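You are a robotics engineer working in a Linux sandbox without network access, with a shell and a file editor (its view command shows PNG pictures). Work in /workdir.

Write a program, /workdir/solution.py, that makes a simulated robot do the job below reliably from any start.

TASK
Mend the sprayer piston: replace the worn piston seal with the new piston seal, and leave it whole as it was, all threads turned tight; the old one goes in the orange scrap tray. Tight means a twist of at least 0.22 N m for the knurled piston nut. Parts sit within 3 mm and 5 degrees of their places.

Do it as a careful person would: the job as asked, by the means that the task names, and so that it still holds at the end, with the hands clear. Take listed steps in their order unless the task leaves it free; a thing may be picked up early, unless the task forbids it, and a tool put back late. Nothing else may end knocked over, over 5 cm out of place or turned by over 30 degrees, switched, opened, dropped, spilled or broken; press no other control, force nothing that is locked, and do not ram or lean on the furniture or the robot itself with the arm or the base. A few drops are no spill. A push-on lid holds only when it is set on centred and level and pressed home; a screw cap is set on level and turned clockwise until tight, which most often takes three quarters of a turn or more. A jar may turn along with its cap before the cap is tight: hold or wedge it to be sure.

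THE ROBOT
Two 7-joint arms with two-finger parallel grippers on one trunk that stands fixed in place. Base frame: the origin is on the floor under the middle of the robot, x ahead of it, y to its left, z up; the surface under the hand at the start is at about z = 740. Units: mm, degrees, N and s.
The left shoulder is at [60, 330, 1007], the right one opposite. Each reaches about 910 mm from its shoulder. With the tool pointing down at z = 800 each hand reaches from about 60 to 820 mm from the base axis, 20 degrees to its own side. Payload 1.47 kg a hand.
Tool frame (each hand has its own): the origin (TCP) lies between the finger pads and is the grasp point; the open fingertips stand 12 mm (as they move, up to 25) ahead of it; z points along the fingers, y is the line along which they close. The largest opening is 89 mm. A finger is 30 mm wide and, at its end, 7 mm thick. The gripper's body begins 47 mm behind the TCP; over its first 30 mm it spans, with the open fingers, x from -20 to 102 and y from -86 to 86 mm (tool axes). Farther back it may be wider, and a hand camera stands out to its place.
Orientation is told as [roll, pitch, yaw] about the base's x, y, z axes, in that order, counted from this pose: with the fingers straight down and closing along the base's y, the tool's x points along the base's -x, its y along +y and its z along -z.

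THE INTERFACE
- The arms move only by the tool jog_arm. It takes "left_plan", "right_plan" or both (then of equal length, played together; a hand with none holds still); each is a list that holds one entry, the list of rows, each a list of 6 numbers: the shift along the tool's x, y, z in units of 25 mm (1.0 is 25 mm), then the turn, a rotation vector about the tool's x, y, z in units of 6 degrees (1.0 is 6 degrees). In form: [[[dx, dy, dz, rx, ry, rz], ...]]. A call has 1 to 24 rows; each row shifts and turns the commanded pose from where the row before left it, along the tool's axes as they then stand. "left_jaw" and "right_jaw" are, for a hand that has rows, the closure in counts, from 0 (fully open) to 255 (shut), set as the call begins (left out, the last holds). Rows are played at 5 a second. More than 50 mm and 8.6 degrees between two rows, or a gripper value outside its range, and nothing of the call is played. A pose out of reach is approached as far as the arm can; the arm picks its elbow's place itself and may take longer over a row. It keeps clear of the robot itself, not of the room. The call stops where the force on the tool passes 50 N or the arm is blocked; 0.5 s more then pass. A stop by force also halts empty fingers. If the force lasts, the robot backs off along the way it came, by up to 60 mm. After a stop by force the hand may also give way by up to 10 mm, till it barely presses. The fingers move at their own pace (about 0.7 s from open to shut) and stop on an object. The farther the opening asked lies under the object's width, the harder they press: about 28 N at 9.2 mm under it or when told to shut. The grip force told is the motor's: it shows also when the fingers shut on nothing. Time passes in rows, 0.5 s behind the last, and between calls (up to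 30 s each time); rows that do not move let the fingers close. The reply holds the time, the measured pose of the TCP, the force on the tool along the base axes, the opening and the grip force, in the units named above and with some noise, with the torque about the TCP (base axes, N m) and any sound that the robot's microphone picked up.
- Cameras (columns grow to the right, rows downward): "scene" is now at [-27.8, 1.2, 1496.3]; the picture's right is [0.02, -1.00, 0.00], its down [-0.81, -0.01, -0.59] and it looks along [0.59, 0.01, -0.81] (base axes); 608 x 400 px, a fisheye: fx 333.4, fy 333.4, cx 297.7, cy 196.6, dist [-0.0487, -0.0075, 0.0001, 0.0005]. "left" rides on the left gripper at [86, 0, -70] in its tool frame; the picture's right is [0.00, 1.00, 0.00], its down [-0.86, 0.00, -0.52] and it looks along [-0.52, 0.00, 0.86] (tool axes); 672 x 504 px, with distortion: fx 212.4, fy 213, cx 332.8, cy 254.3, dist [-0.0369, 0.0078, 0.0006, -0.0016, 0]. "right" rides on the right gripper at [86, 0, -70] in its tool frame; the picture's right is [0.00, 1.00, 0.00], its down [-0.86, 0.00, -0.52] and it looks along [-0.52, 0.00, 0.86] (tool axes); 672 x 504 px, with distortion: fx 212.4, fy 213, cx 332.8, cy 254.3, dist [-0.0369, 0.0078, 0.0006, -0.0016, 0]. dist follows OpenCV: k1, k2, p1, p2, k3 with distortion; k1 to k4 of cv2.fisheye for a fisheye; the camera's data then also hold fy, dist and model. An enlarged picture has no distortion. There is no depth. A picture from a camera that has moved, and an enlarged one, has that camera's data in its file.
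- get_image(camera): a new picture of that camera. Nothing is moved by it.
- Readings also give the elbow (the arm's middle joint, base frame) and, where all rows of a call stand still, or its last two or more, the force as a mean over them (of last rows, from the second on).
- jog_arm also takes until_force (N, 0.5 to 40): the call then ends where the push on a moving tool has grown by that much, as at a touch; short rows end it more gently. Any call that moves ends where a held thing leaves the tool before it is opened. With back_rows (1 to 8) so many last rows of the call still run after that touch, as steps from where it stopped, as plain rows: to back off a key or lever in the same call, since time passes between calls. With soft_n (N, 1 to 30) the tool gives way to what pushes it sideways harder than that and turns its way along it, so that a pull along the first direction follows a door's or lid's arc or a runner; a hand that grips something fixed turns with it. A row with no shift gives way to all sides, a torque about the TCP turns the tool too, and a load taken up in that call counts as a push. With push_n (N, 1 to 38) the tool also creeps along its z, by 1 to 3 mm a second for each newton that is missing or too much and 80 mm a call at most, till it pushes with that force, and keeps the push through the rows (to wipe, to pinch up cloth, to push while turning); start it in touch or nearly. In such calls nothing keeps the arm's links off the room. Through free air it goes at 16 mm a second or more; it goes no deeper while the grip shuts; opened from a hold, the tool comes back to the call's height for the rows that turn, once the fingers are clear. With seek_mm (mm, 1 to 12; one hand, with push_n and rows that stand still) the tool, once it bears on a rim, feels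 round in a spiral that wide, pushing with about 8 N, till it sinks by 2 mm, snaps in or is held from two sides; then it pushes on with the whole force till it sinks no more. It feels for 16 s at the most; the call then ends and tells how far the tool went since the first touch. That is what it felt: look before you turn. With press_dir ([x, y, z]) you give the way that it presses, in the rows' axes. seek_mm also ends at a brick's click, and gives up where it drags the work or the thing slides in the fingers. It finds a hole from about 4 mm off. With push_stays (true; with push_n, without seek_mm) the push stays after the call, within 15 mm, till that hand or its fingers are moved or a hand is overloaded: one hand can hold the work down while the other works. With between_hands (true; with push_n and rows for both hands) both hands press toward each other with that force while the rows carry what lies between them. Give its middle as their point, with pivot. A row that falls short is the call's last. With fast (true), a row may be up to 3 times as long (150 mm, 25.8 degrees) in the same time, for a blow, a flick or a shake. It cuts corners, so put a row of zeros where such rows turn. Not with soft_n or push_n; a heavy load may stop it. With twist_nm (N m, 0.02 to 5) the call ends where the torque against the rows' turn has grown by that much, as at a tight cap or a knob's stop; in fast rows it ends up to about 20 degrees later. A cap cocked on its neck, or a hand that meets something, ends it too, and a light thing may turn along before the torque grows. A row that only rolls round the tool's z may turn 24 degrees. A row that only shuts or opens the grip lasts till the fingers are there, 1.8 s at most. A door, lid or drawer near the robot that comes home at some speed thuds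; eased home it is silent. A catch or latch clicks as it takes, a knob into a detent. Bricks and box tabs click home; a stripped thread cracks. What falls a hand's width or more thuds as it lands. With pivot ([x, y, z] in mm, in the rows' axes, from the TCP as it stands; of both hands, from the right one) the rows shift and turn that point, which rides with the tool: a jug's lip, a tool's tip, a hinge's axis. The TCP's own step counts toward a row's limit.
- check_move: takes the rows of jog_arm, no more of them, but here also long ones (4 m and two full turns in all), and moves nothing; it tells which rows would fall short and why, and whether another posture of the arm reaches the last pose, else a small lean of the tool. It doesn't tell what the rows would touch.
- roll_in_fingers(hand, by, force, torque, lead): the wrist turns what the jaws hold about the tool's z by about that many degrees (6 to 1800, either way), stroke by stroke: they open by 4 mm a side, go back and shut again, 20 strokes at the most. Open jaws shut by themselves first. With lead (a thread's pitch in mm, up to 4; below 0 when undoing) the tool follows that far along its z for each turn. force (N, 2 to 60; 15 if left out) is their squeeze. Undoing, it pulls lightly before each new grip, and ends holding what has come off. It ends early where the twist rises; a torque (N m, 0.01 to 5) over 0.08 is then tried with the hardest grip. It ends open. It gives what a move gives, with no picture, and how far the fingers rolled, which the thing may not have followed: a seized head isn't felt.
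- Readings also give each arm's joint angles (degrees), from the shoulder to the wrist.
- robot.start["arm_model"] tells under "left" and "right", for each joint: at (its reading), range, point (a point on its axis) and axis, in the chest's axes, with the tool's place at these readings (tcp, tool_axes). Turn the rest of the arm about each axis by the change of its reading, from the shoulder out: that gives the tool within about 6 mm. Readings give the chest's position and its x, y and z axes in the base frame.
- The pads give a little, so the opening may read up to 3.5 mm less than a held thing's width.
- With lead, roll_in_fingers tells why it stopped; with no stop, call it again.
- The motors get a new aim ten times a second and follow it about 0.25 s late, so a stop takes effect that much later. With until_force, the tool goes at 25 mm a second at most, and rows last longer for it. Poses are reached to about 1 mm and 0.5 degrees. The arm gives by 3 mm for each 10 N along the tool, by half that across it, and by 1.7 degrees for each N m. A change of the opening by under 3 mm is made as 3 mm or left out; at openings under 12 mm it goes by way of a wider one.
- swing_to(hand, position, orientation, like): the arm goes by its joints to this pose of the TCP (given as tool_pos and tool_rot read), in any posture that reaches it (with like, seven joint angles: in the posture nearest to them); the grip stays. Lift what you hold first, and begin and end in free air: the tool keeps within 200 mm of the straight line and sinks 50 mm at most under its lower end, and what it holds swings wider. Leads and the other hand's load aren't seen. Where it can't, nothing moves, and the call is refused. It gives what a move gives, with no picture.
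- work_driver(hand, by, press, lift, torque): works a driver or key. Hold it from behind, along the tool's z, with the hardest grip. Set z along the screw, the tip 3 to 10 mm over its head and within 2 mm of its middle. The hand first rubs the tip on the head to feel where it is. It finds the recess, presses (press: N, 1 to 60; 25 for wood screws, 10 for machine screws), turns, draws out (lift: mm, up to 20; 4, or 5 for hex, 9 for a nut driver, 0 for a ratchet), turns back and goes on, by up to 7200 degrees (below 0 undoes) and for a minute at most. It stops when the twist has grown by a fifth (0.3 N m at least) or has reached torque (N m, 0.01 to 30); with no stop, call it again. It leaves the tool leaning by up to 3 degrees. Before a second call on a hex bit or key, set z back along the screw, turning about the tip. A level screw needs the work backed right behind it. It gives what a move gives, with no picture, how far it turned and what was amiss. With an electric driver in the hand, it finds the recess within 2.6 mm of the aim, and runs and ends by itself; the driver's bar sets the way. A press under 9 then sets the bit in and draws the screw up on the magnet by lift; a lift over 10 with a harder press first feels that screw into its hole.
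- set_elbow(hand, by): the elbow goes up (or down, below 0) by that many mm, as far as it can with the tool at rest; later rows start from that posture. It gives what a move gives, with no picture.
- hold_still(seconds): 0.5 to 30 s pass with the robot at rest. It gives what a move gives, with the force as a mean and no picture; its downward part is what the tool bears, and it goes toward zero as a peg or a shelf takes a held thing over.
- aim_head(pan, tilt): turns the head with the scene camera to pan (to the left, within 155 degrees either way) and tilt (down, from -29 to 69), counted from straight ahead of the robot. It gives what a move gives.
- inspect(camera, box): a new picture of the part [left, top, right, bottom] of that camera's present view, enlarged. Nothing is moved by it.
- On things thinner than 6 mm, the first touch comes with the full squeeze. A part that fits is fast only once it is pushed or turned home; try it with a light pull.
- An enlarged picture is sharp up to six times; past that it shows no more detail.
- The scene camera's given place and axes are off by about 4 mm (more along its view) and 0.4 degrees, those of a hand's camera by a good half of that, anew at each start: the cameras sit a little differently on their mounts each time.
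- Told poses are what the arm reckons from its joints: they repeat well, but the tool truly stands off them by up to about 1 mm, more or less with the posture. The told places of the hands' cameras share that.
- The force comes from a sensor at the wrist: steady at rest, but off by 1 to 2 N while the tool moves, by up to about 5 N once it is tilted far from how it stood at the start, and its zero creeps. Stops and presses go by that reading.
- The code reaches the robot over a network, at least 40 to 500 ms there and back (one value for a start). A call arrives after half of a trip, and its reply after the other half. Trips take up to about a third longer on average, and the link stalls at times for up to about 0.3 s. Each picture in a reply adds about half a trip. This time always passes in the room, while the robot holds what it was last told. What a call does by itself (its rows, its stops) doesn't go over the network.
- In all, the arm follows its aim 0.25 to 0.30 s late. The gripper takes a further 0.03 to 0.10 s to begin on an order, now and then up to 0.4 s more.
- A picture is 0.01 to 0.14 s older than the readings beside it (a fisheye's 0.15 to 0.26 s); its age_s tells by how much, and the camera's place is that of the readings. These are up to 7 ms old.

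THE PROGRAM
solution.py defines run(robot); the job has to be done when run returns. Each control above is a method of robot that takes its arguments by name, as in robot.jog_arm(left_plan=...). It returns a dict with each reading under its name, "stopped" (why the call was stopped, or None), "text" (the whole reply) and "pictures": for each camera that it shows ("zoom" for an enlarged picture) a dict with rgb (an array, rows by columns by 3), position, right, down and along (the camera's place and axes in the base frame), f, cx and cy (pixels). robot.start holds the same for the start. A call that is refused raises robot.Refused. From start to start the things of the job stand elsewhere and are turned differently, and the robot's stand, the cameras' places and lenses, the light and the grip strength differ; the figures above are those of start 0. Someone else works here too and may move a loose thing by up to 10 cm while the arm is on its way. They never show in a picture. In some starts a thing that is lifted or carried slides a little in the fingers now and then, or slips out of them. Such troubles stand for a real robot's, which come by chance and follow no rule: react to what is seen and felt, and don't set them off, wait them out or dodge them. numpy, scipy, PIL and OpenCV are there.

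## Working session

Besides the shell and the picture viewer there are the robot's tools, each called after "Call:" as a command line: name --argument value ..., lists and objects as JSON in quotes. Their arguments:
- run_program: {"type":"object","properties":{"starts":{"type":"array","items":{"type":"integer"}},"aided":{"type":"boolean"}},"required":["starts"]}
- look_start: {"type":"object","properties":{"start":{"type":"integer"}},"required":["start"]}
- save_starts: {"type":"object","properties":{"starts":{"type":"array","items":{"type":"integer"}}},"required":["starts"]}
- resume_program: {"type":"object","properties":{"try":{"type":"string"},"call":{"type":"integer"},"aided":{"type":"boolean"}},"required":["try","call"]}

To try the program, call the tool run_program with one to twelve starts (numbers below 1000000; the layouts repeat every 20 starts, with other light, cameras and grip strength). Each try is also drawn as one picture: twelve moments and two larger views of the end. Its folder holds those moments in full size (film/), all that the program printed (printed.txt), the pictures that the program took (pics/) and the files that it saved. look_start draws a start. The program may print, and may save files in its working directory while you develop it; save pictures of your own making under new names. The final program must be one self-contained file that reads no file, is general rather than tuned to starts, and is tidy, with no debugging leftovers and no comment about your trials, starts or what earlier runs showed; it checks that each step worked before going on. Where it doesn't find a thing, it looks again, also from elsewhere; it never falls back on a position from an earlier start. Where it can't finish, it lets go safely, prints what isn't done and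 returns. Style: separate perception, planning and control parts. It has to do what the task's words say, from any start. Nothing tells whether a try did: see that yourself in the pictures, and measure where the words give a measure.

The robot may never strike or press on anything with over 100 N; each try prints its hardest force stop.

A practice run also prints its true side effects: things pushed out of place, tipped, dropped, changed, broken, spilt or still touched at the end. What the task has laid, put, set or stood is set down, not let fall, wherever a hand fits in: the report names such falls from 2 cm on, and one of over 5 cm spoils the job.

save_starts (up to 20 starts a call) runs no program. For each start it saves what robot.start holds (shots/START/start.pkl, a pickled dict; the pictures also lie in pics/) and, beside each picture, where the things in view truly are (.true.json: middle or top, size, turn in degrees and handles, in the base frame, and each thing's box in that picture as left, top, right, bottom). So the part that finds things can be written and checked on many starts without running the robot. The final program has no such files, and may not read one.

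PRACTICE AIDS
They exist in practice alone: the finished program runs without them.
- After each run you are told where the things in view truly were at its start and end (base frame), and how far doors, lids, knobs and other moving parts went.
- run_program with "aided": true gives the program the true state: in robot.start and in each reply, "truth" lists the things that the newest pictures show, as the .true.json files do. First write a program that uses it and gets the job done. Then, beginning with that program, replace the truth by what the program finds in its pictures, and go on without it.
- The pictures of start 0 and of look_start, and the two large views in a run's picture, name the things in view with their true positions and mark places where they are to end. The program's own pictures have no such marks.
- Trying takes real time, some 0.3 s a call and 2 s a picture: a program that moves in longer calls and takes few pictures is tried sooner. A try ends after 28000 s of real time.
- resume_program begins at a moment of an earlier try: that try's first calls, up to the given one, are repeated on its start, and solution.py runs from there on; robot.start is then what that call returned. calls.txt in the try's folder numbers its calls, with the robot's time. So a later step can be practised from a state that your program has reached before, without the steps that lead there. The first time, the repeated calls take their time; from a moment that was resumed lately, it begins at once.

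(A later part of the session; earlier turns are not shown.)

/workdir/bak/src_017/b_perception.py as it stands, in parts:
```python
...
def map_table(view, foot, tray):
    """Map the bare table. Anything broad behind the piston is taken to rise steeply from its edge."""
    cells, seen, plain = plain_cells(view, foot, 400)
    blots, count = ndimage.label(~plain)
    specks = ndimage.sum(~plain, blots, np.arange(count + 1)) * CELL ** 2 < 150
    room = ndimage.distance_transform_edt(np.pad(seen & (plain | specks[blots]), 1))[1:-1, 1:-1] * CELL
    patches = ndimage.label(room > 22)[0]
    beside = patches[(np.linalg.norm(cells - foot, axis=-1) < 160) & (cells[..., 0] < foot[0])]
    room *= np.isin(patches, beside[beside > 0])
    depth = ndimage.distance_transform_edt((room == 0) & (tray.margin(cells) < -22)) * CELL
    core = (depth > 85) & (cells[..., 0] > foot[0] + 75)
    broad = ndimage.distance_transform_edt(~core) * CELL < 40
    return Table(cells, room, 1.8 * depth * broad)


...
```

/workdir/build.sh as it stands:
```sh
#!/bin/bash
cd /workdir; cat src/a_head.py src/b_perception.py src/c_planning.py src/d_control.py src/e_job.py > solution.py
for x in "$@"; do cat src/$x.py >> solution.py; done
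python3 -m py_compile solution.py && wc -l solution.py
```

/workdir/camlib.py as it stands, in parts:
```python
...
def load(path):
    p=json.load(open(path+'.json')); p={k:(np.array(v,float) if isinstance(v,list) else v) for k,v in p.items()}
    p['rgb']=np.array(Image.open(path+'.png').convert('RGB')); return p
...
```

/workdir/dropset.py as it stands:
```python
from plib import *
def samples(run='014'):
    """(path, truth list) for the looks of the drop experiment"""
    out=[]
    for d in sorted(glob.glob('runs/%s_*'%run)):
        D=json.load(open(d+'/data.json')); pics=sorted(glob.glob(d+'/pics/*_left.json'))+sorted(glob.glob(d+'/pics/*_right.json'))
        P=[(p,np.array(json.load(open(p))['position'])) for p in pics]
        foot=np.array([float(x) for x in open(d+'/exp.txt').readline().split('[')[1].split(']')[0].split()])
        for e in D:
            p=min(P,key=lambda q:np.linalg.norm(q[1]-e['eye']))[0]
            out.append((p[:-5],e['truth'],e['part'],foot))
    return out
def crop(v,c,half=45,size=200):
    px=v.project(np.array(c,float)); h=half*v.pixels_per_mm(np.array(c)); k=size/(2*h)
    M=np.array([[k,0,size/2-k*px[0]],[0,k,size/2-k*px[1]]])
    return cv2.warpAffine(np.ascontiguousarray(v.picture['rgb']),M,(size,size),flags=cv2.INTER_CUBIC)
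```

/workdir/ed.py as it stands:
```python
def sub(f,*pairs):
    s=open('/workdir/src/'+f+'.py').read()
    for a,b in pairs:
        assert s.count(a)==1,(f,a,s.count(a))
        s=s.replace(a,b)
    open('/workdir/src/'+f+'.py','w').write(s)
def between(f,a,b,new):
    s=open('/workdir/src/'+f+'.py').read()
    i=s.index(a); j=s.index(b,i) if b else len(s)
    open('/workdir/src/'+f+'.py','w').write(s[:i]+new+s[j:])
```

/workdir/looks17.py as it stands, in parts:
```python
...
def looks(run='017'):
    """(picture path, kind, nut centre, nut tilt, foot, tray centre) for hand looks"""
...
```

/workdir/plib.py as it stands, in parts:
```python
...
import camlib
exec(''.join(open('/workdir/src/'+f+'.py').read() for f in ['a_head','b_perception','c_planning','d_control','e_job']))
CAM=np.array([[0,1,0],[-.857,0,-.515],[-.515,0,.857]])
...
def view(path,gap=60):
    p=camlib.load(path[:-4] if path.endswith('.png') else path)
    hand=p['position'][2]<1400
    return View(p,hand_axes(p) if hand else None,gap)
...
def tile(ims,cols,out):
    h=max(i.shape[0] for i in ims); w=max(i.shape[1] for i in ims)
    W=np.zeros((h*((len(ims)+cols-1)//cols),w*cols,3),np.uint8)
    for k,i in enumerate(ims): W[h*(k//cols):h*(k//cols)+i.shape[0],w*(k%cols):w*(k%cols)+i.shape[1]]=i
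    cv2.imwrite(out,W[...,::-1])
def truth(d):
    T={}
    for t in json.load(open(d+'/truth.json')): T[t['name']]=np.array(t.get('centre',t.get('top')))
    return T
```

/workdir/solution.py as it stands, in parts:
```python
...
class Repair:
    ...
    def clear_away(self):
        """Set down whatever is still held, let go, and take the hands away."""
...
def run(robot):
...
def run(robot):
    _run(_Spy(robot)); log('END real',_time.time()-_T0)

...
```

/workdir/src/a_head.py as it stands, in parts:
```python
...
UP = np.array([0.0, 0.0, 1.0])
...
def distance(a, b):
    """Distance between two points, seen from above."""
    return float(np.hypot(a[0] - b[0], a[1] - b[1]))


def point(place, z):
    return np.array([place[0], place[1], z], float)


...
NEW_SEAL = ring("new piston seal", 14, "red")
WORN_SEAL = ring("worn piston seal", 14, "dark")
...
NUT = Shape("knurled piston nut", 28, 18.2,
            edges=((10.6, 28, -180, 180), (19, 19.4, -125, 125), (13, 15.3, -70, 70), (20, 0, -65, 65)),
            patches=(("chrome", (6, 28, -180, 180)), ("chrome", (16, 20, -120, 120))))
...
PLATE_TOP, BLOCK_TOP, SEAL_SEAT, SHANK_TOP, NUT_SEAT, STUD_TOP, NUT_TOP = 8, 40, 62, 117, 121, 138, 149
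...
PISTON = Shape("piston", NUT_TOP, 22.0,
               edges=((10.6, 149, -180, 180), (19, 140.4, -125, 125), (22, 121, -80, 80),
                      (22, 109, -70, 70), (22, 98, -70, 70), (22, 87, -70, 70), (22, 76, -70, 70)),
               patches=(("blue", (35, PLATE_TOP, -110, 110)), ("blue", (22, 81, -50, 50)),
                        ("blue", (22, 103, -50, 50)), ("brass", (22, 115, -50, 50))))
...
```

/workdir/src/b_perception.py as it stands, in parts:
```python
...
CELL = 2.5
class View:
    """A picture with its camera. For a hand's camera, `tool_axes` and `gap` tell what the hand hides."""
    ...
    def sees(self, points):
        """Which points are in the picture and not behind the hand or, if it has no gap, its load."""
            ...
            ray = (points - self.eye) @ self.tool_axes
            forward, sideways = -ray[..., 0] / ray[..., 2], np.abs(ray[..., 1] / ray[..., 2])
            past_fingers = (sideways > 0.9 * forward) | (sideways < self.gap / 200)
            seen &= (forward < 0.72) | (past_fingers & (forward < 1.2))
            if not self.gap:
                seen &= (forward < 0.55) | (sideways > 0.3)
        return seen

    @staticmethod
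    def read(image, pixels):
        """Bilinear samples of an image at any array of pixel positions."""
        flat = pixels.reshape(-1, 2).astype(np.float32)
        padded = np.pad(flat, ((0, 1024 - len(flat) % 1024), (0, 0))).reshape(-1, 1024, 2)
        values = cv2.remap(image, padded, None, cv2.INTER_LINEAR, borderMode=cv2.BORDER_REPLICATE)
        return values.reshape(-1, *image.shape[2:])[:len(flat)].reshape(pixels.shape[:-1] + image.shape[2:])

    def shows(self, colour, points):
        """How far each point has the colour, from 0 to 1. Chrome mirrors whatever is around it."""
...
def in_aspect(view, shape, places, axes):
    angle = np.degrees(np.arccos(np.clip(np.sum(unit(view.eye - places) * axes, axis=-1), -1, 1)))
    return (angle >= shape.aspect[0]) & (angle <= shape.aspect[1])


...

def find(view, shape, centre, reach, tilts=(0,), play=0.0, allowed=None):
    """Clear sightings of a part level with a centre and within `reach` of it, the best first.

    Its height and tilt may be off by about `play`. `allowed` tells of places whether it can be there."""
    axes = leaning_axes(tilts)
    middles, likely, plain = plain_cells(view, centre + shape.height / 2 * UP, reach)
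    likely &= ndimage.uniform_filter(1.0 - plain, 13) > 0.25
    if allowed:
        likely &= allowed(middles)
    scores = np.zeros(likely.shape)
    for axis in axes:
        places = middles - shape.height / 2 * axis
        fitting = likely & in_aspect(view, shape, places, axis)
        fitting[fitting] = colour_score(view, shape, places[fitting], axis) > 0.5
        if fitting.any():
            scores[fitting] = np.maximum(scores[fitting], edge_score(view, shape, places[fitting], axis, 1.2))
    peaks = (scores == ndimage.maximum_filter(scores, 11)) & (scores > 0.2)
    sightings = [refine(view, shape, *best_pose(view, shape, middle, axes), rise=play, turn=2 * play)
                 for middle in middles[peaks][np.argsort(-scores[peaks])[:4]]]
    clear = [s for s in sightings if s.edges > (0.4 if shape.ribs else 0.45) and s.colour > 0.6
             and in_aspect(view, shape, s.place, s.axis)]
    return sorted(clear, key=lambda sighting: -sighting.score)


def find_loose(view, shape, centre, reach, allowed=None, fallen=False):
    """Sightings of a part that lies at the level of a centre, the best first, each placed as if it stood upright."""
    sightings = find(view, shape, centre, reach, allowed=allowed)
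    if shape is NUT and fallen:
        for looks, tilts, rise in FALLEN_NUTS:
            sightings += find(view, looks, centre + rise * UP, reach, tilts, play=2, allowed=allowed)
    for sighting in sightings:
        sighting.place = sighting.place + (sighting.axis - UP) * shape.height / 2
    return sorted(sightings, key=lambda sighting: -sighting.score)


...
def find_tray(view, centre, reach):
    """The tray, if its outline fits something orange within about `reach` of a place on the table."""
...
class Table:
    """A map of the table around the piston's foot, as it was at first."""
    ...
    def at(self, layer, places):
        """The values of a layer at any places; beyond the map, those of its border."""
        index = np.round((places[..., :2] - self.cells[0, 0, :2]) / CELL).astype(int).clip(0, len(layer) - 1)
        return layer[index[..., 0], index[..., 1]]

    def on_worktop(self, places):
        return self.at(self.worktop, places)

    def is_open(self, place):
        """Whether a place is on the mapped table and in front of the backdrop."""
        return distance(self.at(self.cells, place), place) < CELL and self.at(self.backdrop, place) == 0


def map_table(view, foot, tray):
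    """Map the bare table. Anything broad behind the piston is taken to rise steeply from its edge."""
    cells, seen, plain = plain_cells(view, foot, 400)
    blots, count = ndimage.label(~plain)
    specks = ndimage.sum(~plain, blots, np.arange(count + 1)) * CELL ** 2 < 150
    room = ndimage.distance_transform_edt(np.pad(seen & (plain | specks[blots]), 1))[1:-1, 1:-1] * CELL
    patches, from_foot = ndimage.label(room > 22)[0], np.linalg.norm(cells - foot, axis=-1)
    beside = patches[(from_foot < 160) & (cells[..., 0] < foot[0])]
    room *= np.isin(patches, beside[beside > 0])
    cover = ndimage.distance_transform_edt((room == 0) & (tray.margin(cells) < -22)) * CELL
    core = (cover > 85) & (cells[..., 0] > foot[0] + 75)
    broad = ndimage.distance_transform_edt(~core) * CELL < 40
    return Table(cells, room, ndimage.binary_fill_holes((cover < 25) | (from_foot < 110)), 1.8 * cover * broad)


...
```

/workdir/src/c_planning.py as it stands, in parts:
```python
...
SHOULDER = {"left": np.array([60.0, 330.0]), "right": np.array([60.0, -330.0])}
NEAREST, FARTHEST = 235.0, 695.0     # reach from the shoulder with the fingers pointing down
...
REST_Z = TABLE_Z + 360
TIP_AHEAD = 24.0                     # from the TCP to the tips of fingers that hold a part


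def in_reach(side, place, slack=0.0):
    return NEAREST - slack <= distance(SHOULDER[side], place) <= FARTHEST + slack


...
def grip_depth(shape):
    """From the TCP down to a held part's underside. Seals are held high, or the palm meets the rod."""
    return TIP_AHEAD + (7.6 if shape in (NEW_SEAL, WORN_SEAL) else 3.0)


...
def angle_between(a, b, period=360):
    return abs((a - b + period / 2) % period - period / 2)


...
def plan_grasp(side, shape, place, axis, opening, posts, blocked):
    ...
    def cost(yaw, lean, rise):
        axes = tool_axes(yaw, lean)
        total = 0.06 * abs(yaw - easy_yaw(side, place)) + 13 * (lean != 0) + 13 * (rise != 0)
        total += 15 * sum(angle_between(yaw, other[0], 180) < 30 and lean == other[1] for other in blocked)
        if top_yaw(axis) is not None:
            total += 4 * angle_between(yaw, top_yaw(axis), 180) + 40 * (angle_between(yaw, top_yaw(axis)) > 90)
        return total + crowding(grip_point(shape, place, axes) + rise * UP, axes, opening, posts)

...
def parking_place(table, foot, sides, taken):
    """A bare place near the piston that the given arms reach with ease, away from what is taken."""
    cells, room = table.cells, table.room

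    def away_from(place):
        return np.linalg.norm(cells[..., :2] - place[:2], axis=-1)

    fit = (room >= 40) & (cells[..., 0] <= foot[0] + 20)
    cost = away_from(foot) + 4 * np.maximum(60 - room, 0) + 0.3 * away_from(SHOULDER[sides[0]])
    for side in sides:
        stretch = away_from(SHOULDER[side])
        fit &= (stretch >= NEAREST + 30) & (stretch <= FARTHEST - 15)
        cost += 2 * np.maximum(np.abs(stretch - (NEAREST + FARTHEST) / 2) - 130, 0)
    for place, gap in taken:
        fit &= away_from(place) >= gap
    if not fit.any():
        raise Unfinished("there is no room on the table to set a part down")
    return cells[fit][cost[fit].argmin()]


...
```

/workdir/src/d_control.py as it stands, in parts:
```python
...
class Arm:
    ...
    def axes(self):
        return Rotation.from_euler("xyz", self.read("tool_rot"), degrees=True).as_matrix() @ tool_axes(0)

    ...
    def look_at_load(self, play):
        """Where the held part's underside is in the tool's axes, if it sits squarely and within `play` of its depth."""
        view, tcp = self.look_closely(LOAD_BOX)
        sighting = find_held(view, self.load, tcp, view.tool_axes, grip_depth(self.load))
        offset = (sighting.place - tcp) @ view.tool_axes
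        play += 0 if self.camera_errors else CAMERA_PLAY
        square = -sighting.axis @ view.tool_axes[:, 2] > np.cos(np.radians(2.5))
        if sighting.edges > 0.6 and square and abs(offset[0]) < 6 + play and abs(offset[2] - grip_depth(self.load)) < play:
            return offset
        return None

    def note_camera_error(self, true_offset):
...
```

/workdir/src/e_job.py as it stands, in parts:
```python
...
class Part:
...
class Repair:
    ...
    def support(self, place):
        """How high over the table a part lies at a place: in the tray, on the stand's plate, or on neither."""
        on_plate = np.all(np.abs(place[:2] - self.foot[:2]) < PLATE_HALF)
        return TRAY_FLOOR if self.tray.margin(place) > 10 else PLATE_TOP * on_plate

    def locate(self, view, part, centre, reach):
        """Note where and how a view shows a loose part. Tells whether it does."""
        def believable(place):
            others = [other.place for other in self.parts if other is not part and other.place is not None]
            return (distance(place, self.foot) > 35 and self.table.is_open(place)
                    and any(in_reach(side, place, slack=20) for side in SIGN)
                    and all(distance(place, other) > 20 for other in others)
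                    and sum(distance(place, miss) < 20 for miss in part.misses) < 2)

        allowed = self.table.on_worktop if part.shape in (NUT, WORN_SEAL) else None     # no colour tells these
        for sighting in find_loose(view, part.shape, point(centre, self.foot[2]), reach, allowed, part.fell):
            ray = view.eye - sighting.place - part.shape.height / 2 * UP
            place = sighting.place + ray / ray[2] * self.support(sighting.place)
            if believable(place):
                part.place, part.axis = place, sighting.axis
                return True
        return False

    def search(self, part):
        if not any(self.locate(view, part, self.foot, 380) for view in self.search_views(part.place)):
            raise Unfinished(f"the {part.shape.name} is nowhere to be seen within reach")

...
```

View /workdir/v/a.png

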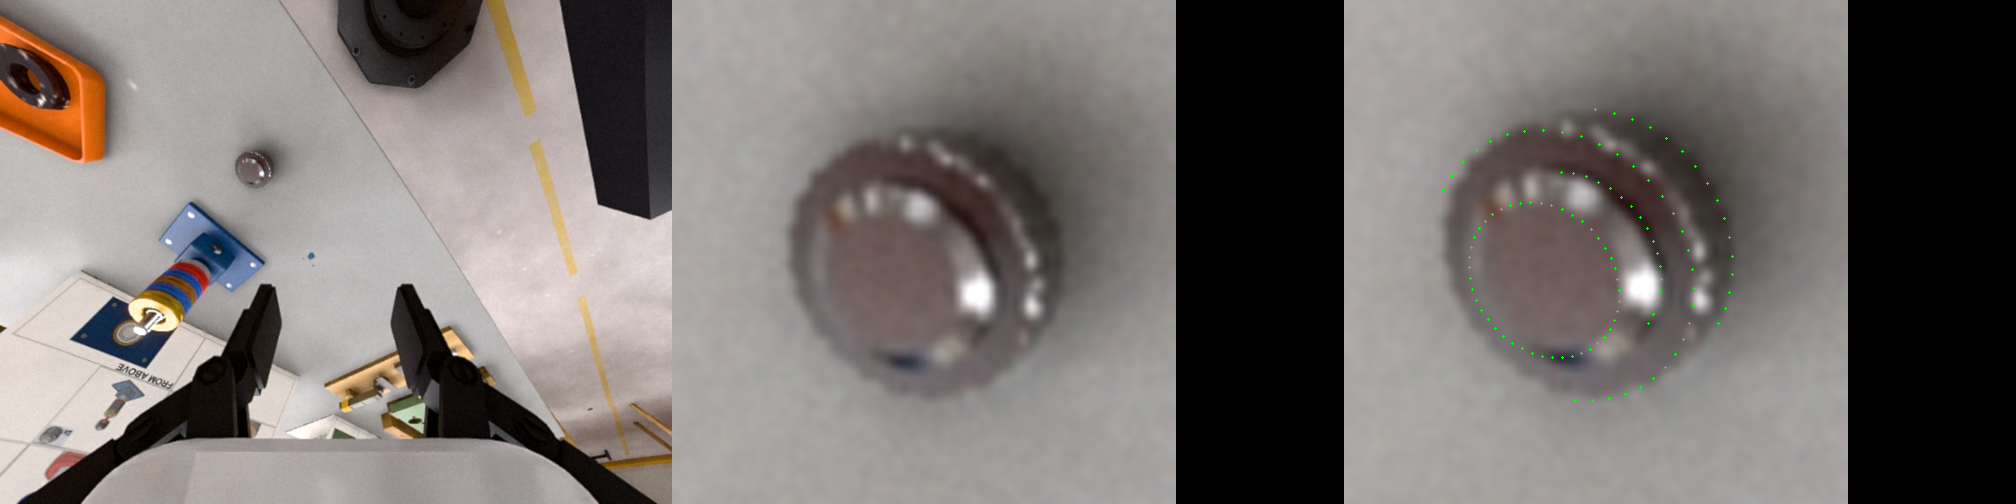

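```bash
cd /workdir; cat > e1.py <<'E'
from ed import *
sub('a_head',
('''    """Distance between two points, seen from above."""
    return float(np.hypot(a[0] - b[0], a[1] - b[1]))
''','''    """Distances between points, seen from above."""
    return np.linalg.norm(np.asarray(a)[..., :2] - np.asarray(b)[..., :2], axis=-1)
'''))
sub('b_perception',
('''    @staticmethod
    def read(image, pixels):''','''    def behind_piston(self, points, foot):
        """Which points the piston hides."""
        near, far = self.eye[:2] - foot[:2], points[..., :2] - foot[:2]
        share = np.clip((far - near) @ -near / np.sum((far - near) ** 2, axis=-1), 0, 1)[..., None]
        closest = self.eye + share * (points - self.eye)
        return (distance(closest, foot) < 12) & (closest[..., 2] < foot[2] + STUD_TOP)

    @staticmethod
    def read(image, pixels):'''),
('''def find(view, shape, centre, reach, tilts=(0,), play=0.0, allowed=None):''',
'''def anywhere(places):
    return True


def find(view, shape, centre, reach, allowed=anywhere, tilts=(0,), play=0.0):'''),
('''    Its height and tilt may be off by about `play`. `allowed` tells of places whether it can be there."""''',
'''    `allowed` tells of places whether its middle can be there. Its height and tilt may be off by about `play`."""'''),
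('''    likely &= ndimage.uniform_filter(1.0 - plain, 13) > 0.25
    if allowed:
        likely &= allowed(middles)
''','''    likely &= (ndimage.uniform_filter(1.0 - plain, 13) > 0.25) & allowed(middles)
'''),
('''             and in_aspect(view, shape, s.place, s.axis)]''','''             and in_aspect(view, shape, s.place, s.axis) and allowed(s.place + shape.height / 2 * s.axis)]'''),
('reach, allowed=None, fallen=False):','reach, allowed=anywhere, fallen=False):'),
('find(view, shape, centre, reach, allowed=allowed)','find(view, shape, centre, reach, allowed)'),
('reach, tilts, play=2, allowed=allowed)','reach, allowed, tilts, play=2)'),
('''    def on_worktop(self, places):
        return self.at(self.worktop, places)

    def is_open(self, place):
        """Whether a place is on the mapped table and in front of the backdrop."""
        return distance(self.at(self.cells, place), place) < CELL and self.at(self.backdrop, place) == 0
''','''    def is_open(self, places):
        """Which places are on the mapped table and in front of the backdrop."""
        return (distance(self.at(self.cells, places), places) < CELL) & (self.at(self.backdrop, places) == 0)
'''),
('''    patches, from_foot = ndimage.label(room > 22)[0], np.linalg.norm(cells - foot, axis=-1)
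    beside = patches[(from_foot < 160) & (cells[..., 0] < foot[0])]
''','''    patches = ndimage.label(room > 22)[0]
    beside = patches[(distance(cells, foot) < 160) & (cells[..., 0] < foot[0])]
'''),
('''    return Table(cells, room, ndimage.binary_fill_holes((cover < 25) | (from_foot < 110)), 1.8 * cover * broad)
''','''    worktop = ndimage.binary_fill_holes((cover < 25) | (distance(cells, foot) < 110))
    return Table(cells, room, worktop, 1.8 * cover * broad)
'''))
sub('c_planning',
('''def in_reach(side, place, slack=0.0):
    return NEAREST - slack <= distance(SHOULDER[side], place) <= FARTHEST + slack
''','''def in_reach(side, places, slack=0.0):
    stretch = distance(SHOULDER[side], places)
    return (stretch >= NEAREST - slack) & (stretch <= FARTHEST + slack)
'''),
('''TIP_AHEAD = 24.0                     # from the TCP to the tips of fingers that hold a part
''','''TIP_AHEAD = 24.0                     # from the TCP to the tips of fingers that hold a part
WRIST_BEHIND = 250.0                 # from the TCP back to the wrist
'''),
('''        total += 15 * sum(angle_between(yaw, other[0], 180)''','''        total += 10 * max(distance(SHOULDER[side], place - WRIST_BEHIND * axes[:, 2]) - FARTHEST, 0) * (lean != 0)
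        total += 15 * sum(angle_between(yaw, other[0], 180)'''),
('''    cells, room = table.cells, table.room

    def away_from(place):
        return np.linalg.norm(cells[..., :2] - place[:2], axis=-1)

''','''    cells, room = table.cells, table.room
'''),
('away_from(foot) + 4','distance(cells, foot) + 4'),('away_from(SHOULDER[sides[0]])','distance(cells, SHOULDER[sides[0]])'),
('away_from(SHOULDER[side])','distance(cells, SHOULDER[side])'),('away_from(place) >= gap','distance(cells, place) >= gap'))
between('e_job','    def locate(self','    def search(self','''    def may_lie(self, part, places):
        """At which places a loose part can lie. One with no colour to tell it by has to be on the worktop."""
        likely = (distance(places, self.foot) > 35) & self.table.is_open(places)
        likely &= in_reach("left", places, slack=20) | in_reach("right", places, slack=20)
        likely &= sum(distance(places, miss) < 20 for miss in part.misses) < 2
        for other in self.parts:
            if other is not part and other.place is not None:
                likely &= distance(places, other.place) > 20
        return likely & self.table.at(self.table.worktop, places) if part in (self.nut, self.worn) else likely

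    def locate(self, view, part, centre, reach):
        """Note where and how a view shows a loose part. Tells whether it does."""
        def allowed(middles):
            return self.may_lie(part, middles) & ~view.behind_piston(middles, self.foot)

        sightings = find_loose(view, part.shape, point(centre, self.foot[2]), reach, allowed, part.fell)
        if sightings:
            place, part.axis = sightings[0].place, sightings[0].axis
            ray = view.eye - place - part.shape.height / 2 * UP
            part.place = place + ray / ray[2] * self.support(place)
        return bool(sightings)

''')
sub('d_control',
('''        if sighting.edges > 0.6 and square and abs(offset[0]) < 6 + play and abs(offset[2] - grip_depth(self.load)) < play:
            return offset
        return None
''','''        in_place = abs(offset[0]) < 6 + play and abs(offset[2] - grip_depth(self.load)) < play
        return offset if sighting.edges > 0.6 and square and in_place else None
'''))
E
python3 e1.py; cat > t20.py <<'E'
# replay locate on a run's looks, with the run's own table map
from plib import *
import sys
cv2.setNumThreads(1)
d='runs/021_start177'
R=Repair.__new__(Repair)
R.worn,R.new,R.nut=Part(WORN_SEAL,0),Part(NEW_SEAL,0),Part(NUT,0); R.parts=[R.worn,R.new,R.nut]
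v=view(sorted(glob.glob(d+'/pics/*_zoom.png'))[0]); R.foot=np.array([640,120,740.5]); r=find(v,PISTON,R.foot,30); v.eye+=R.foot-r[0].place
R.tray=find_tray(v,R.foot,380); R.table=map_table(v,R.foot,R.tray)
print(R.locate(v,R.new,R.foot,380),R.new.place); R.new.place=None
R.worn.place=np.array([601,-95,744.]); R.nut.fell=True
t=time.process_time(); print(R.locate(view(d+'/pics/550_left.png',62),R.nut,R.foot,380),R.nut.place,R.nut.axis,time.process_time()-t)
# the new seal in every layout's first head view
for d in sorted(glob.glob('runs/009_*')+glob.glob('runs/010_*')):
    T=truth(d); v=view(sorted(glob.glob(d+'/pics/*_zoom.png'))[0]); R.worn.place=R.nut.place=R.new.place=None
    R.foot=point(T['brass gland'],740); r=find(v,PISTON,R.foot,30); v.eye+=R.foot-r[0].place
    R.tray=find_tray(v,R.foot,380); R.table=map_table(v,R.foot,R.tray)
    ok=R.locate(v,R.new,R.foot,380); print(d[-2:],ok and round(distance(R.new.place,T['new piston seal']),1),end='; ')
E
python3 t20.py; awk 'length>120{print FILENAME": "FNR": "length}' src/[a-e]_*.py
```

```text
True [548.31073763  36.47164953 740.49998685]
True [508.41429019  87.96458587 740.49999402] [8.70499616e-07 4.05967919e-07 1.00000000e+00] 10.886462285999999
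20 1.5; 21 0.5; 22 2.0; 23 2.2; 24 False; 25 1.9; 26 1.9; 27 1.4; 28 1.2; 29 2.7; 30 2.8; 31 1.5; 32 1.1; 33 1.5; 34 2.2; 35 1.0; 36 2.2; 37 2.7; 38 4.1; 39 3.1; 
```

```bash
cd /workdir; cat runs/0{09,10,11,12,13,14,15,17,18,19,21}_*/log.txt 2>/dev/null | grep TRUE | grep -oE "(new p|blue |leath|brass|worn )\[[^]]*\] t[0-9]+" | sed -E 's/\[[^]]*\]//' | awk '{t=substr($NF,2)+0; k=$1" "(t<6?"flat":t<60?"tilt":t<120?"edge":"flipped"); c[k]++} END{for(k in c) print k,c[k]}' | sort; python3 - <<'E'
import json,glob
f=sorted(glob.glob('/workdir/shots/*/pics/*scene.true.json')+glob.glob('/workdir/shots/*/*scene*.true.json')+glob.glob('/workdir/start0/pics/*true.json'))[0]
for t in json.load(open(f)) if isinstance(json.load(open(f)),list) else json.load(open(f)).get('things',[]):
    if any(w in t['name'] for w in('piston','ring','gland')): print(t)
E
```

```text
blue edge 7
blue flat 4189
blue flipped 64
blue tilt 74
brass edge 1
brass flat 2007
brass flipped 122
brass tilt 51
leath edge 1
leath flat 2130
leath flipped 32
leath tilt 18
new flat 2147
new tilt 34
worn edge 3
worn flat 2075
worn flipped 3
worn tilt 100
{'name': 'new piston seal', 'centre': [328.0, 33.0, 747.0], 'size': [44.0, 44.0, 14.0], 'yaw': -145.0, 'tilt': 0, 'foot_top_z': [740.0, 754.0], 'box': [277, 253, 296, 271]}
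{'name': 'blue packing ring', 'centre': [490.0, 70.0, 821.0], 'size': [44.0, 44.0, 11.0], 'yaw': -90.0, 'tilt': 0, 'foot_top_z': [816.0, 827.0]}
{'name': 'leather packing ring', 'centre': [490.0, 70.0, 832.0], 'size': [44.0, 44.0, 11.0], 'yaw': -90.0, 'tilt': 0, 'foot_top_z': [827.0, 838.0]}
{'name': 'blue packing ring', 'centre': [490.0, 70.0, 843.0], 'size': [44.0, 44.0, 11.0], 'yaw': -90.0, 'tilt': 0, 'foot_top_z': [838.0, 849.0]}
{'name': 'brass gland', 'centre': [490.0, 70.0, 855.0], 'size': [44.0, 44.0, 12.0], 'yaw': -90.0, 'tilt': 0, 'foot_top_z': [849.0, 861.0], 'box': [264, 177, 281, 191]}
{'name': 'knurled piston nut', 'centre': [490.0, 70.0, 875.0], 'size': [37.0, 37.0, 28.0], 'yaw': -90.0, 'tilt': 0, 'foot_top_z': [861.0, 889.0], 'box': [264, 170, 280, 186]}
{'name': 'worn piston seal', 'centre': [490.0, 70.0, 809.0], 'size': [44.0, 44.0, 14.0], 'yaw': -90.0, 'tilt': 0, 'foot_top_z': [802.0, 816.0]}
```

```bash
cd /workdir; for f in runs/0{09,10,11,12,13,14,15,17,18,19,21}_*/log.txt; do n=$(grep TRUE $f | tail -1 | grep -oE "(new p|blue |leath|brass|worn )\[[^]]*\] t1[0-9][0-9]" | tr '\n' ' '); m=$(grep TRUE $f | grep -oE "(new p|blue |leath|brass|worn )\[[^]]*\] t1[2-9][0-9]" | cut -c1-5 | sort | uniq -c | tr '\n' ' '); [ -n "$m" ] && echo "$f | $m | end: $n"; done
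```

```text
runs/014_start100/log.txt |       7 blue       19 brass      11 leath  | end: blue [504, 144, 750] t166 leath[407, -61, 745] t180 brass[507, -154, 750] t180 
runs/014_start110/log.txt |       7 brass  | end: brass[-1275, -1304, 6] t180 
runs/014_start113/log.txt |       6 blue   | end: blue [332, 416, 745] t180 blue [416, 125, 745] t180 
runs/014_start116/log.txt |      22 blue       10 leath       3 worn   | end: blue [424, 66, 745] t180 leath[-1218, 2156, 5] t180 blue [346, -37, 745] t180 worn [372, -292, 747] t180 
runs/014_start117/log.txt |       7 blue   | end: blue [659, 181, 756] t172 
runs/014_start119/log.txt |      19 brass      11 leath  | end: leath[424, 165, 745] t180 brass[280, -177, 746] t180 
runs/019_start170/log.txt |      77 brass  | end: brass[540, 70, 855] t180 
runs/019_start177/log.txt |      22 blue   | end: blue [585, 100, 750] t167 grep: runs/009_*/log.txt: No such file or directory
grep: runs/009_*/log.txt: No such file or directory
grep: runs/010_*/log.txt: No such file or directory
grep: runs/010_*/log.txt: No such file or directory
```

```bash
cd /workdir; cat > t21.py <<'E'
from looks17 import *
from dropset import crop
ims=[]
S=looks('019')+looks('021')
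def add(s,c,t,label):
    p=camlib.load(s['path']); v=View(p,None,55)
    if not v.sees(c): return False
    im=crop(v,c,34,300); cv2.putText(im,'%s t%d'%(label,t),(2,14),0,0.5,(255,255,0),1); ims.append(im); return True
for key in ('brass','blue'):
  for flip in (True,False):
    n=0
    for s in S:
        if s['call']!='inspect' or s['cam']=='scene': continue
        if flip==False and '170' not in s['path'] and '177' not in s['path']: continue
        for c,t in s['T'].get(key,[]):
            p=json.load(open(s['path']+'.json'))
            if (t>150)==flip and (t>150 or t<8) and n<3 and np.linalg.norm(c-p['position'])<150 and distance(c,s['foot'])>-1 and abs(c[2]-p['position'][2]+88)<14:
                n+=add(s,c,t,key+s['path'][5:17])
    while len(ims)%3: ims.append(np.zeros((300,300,3),np.uint8))
tile(ims,6,'v/a.png'); print(len(ims))
E
python3 t21.py
```

```text
9
```

View /workdir/v/a.png

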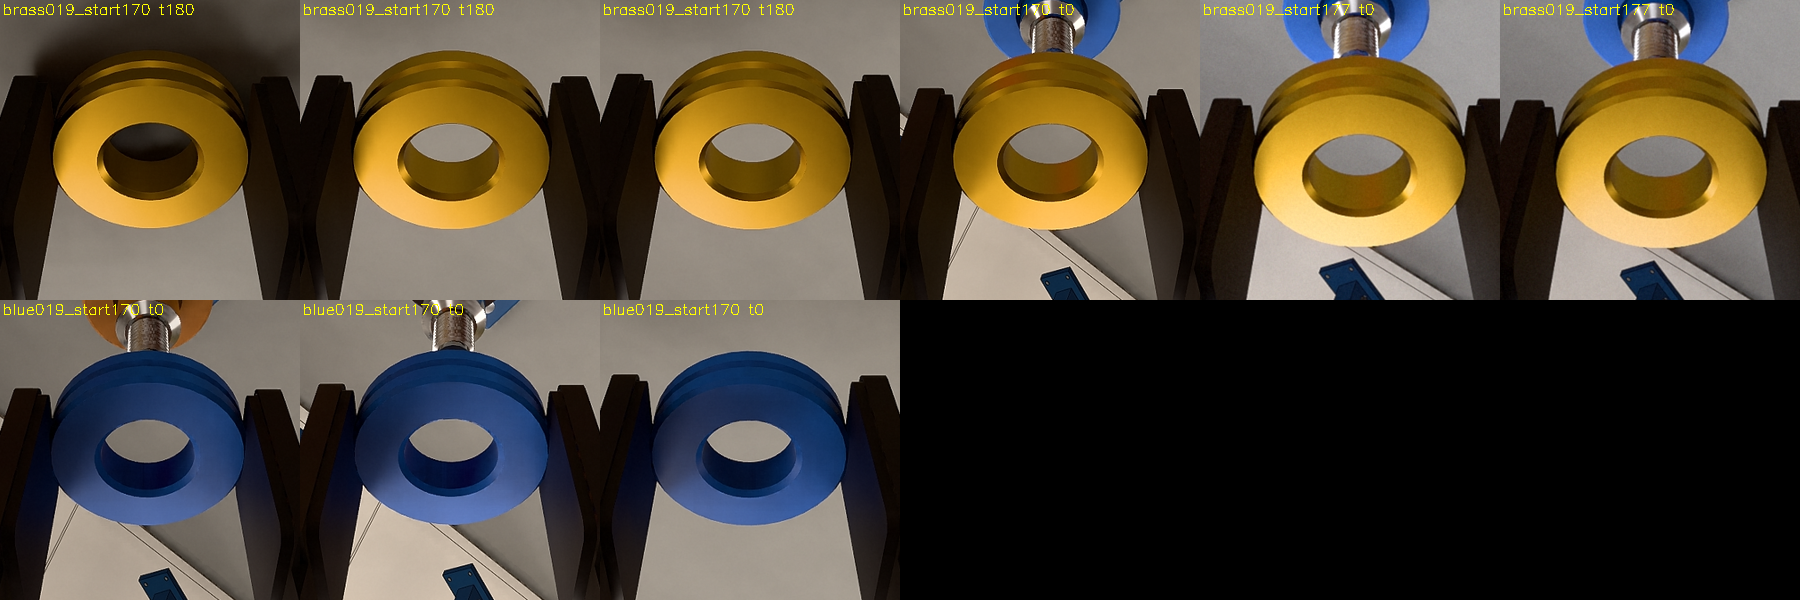

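```bash
cd /workdir; cat > e1.py <<'E'
from ed import *
between('e_job','def run(robot):',None,'''def run(robot):
    repair = Repair(robot)
    steps = repair.steps()
    try:
        while steps:
            _, action, arguments = steps[0]
            action(*arguments)
            steps.pop(0)
        print("The piston is whole on its new seal, the nut is tight and the worn seal is in the scrap tray.")
    except Exception as trouble:     # whatever has gone wrong, the hands still have to let go and get clear
        print(f"Stopped: {trouble!r}. Not done: {'; '.join(words for words, _, _ in steps)}.")
    try:
        repair.clear_away()
    except (Unfinished, Slipped, robot.Refused) as trouble:
        print(f"The hands are not clear: {trouble!r}.")
''')
E
python3 e1.py; ./build.sh z_debug; python3 -m pyflakes solution.py 2>&1 | head; cp -r src bak/src_022
```

```text
1387 solution.py
python3.13: No module named pyflakes
```

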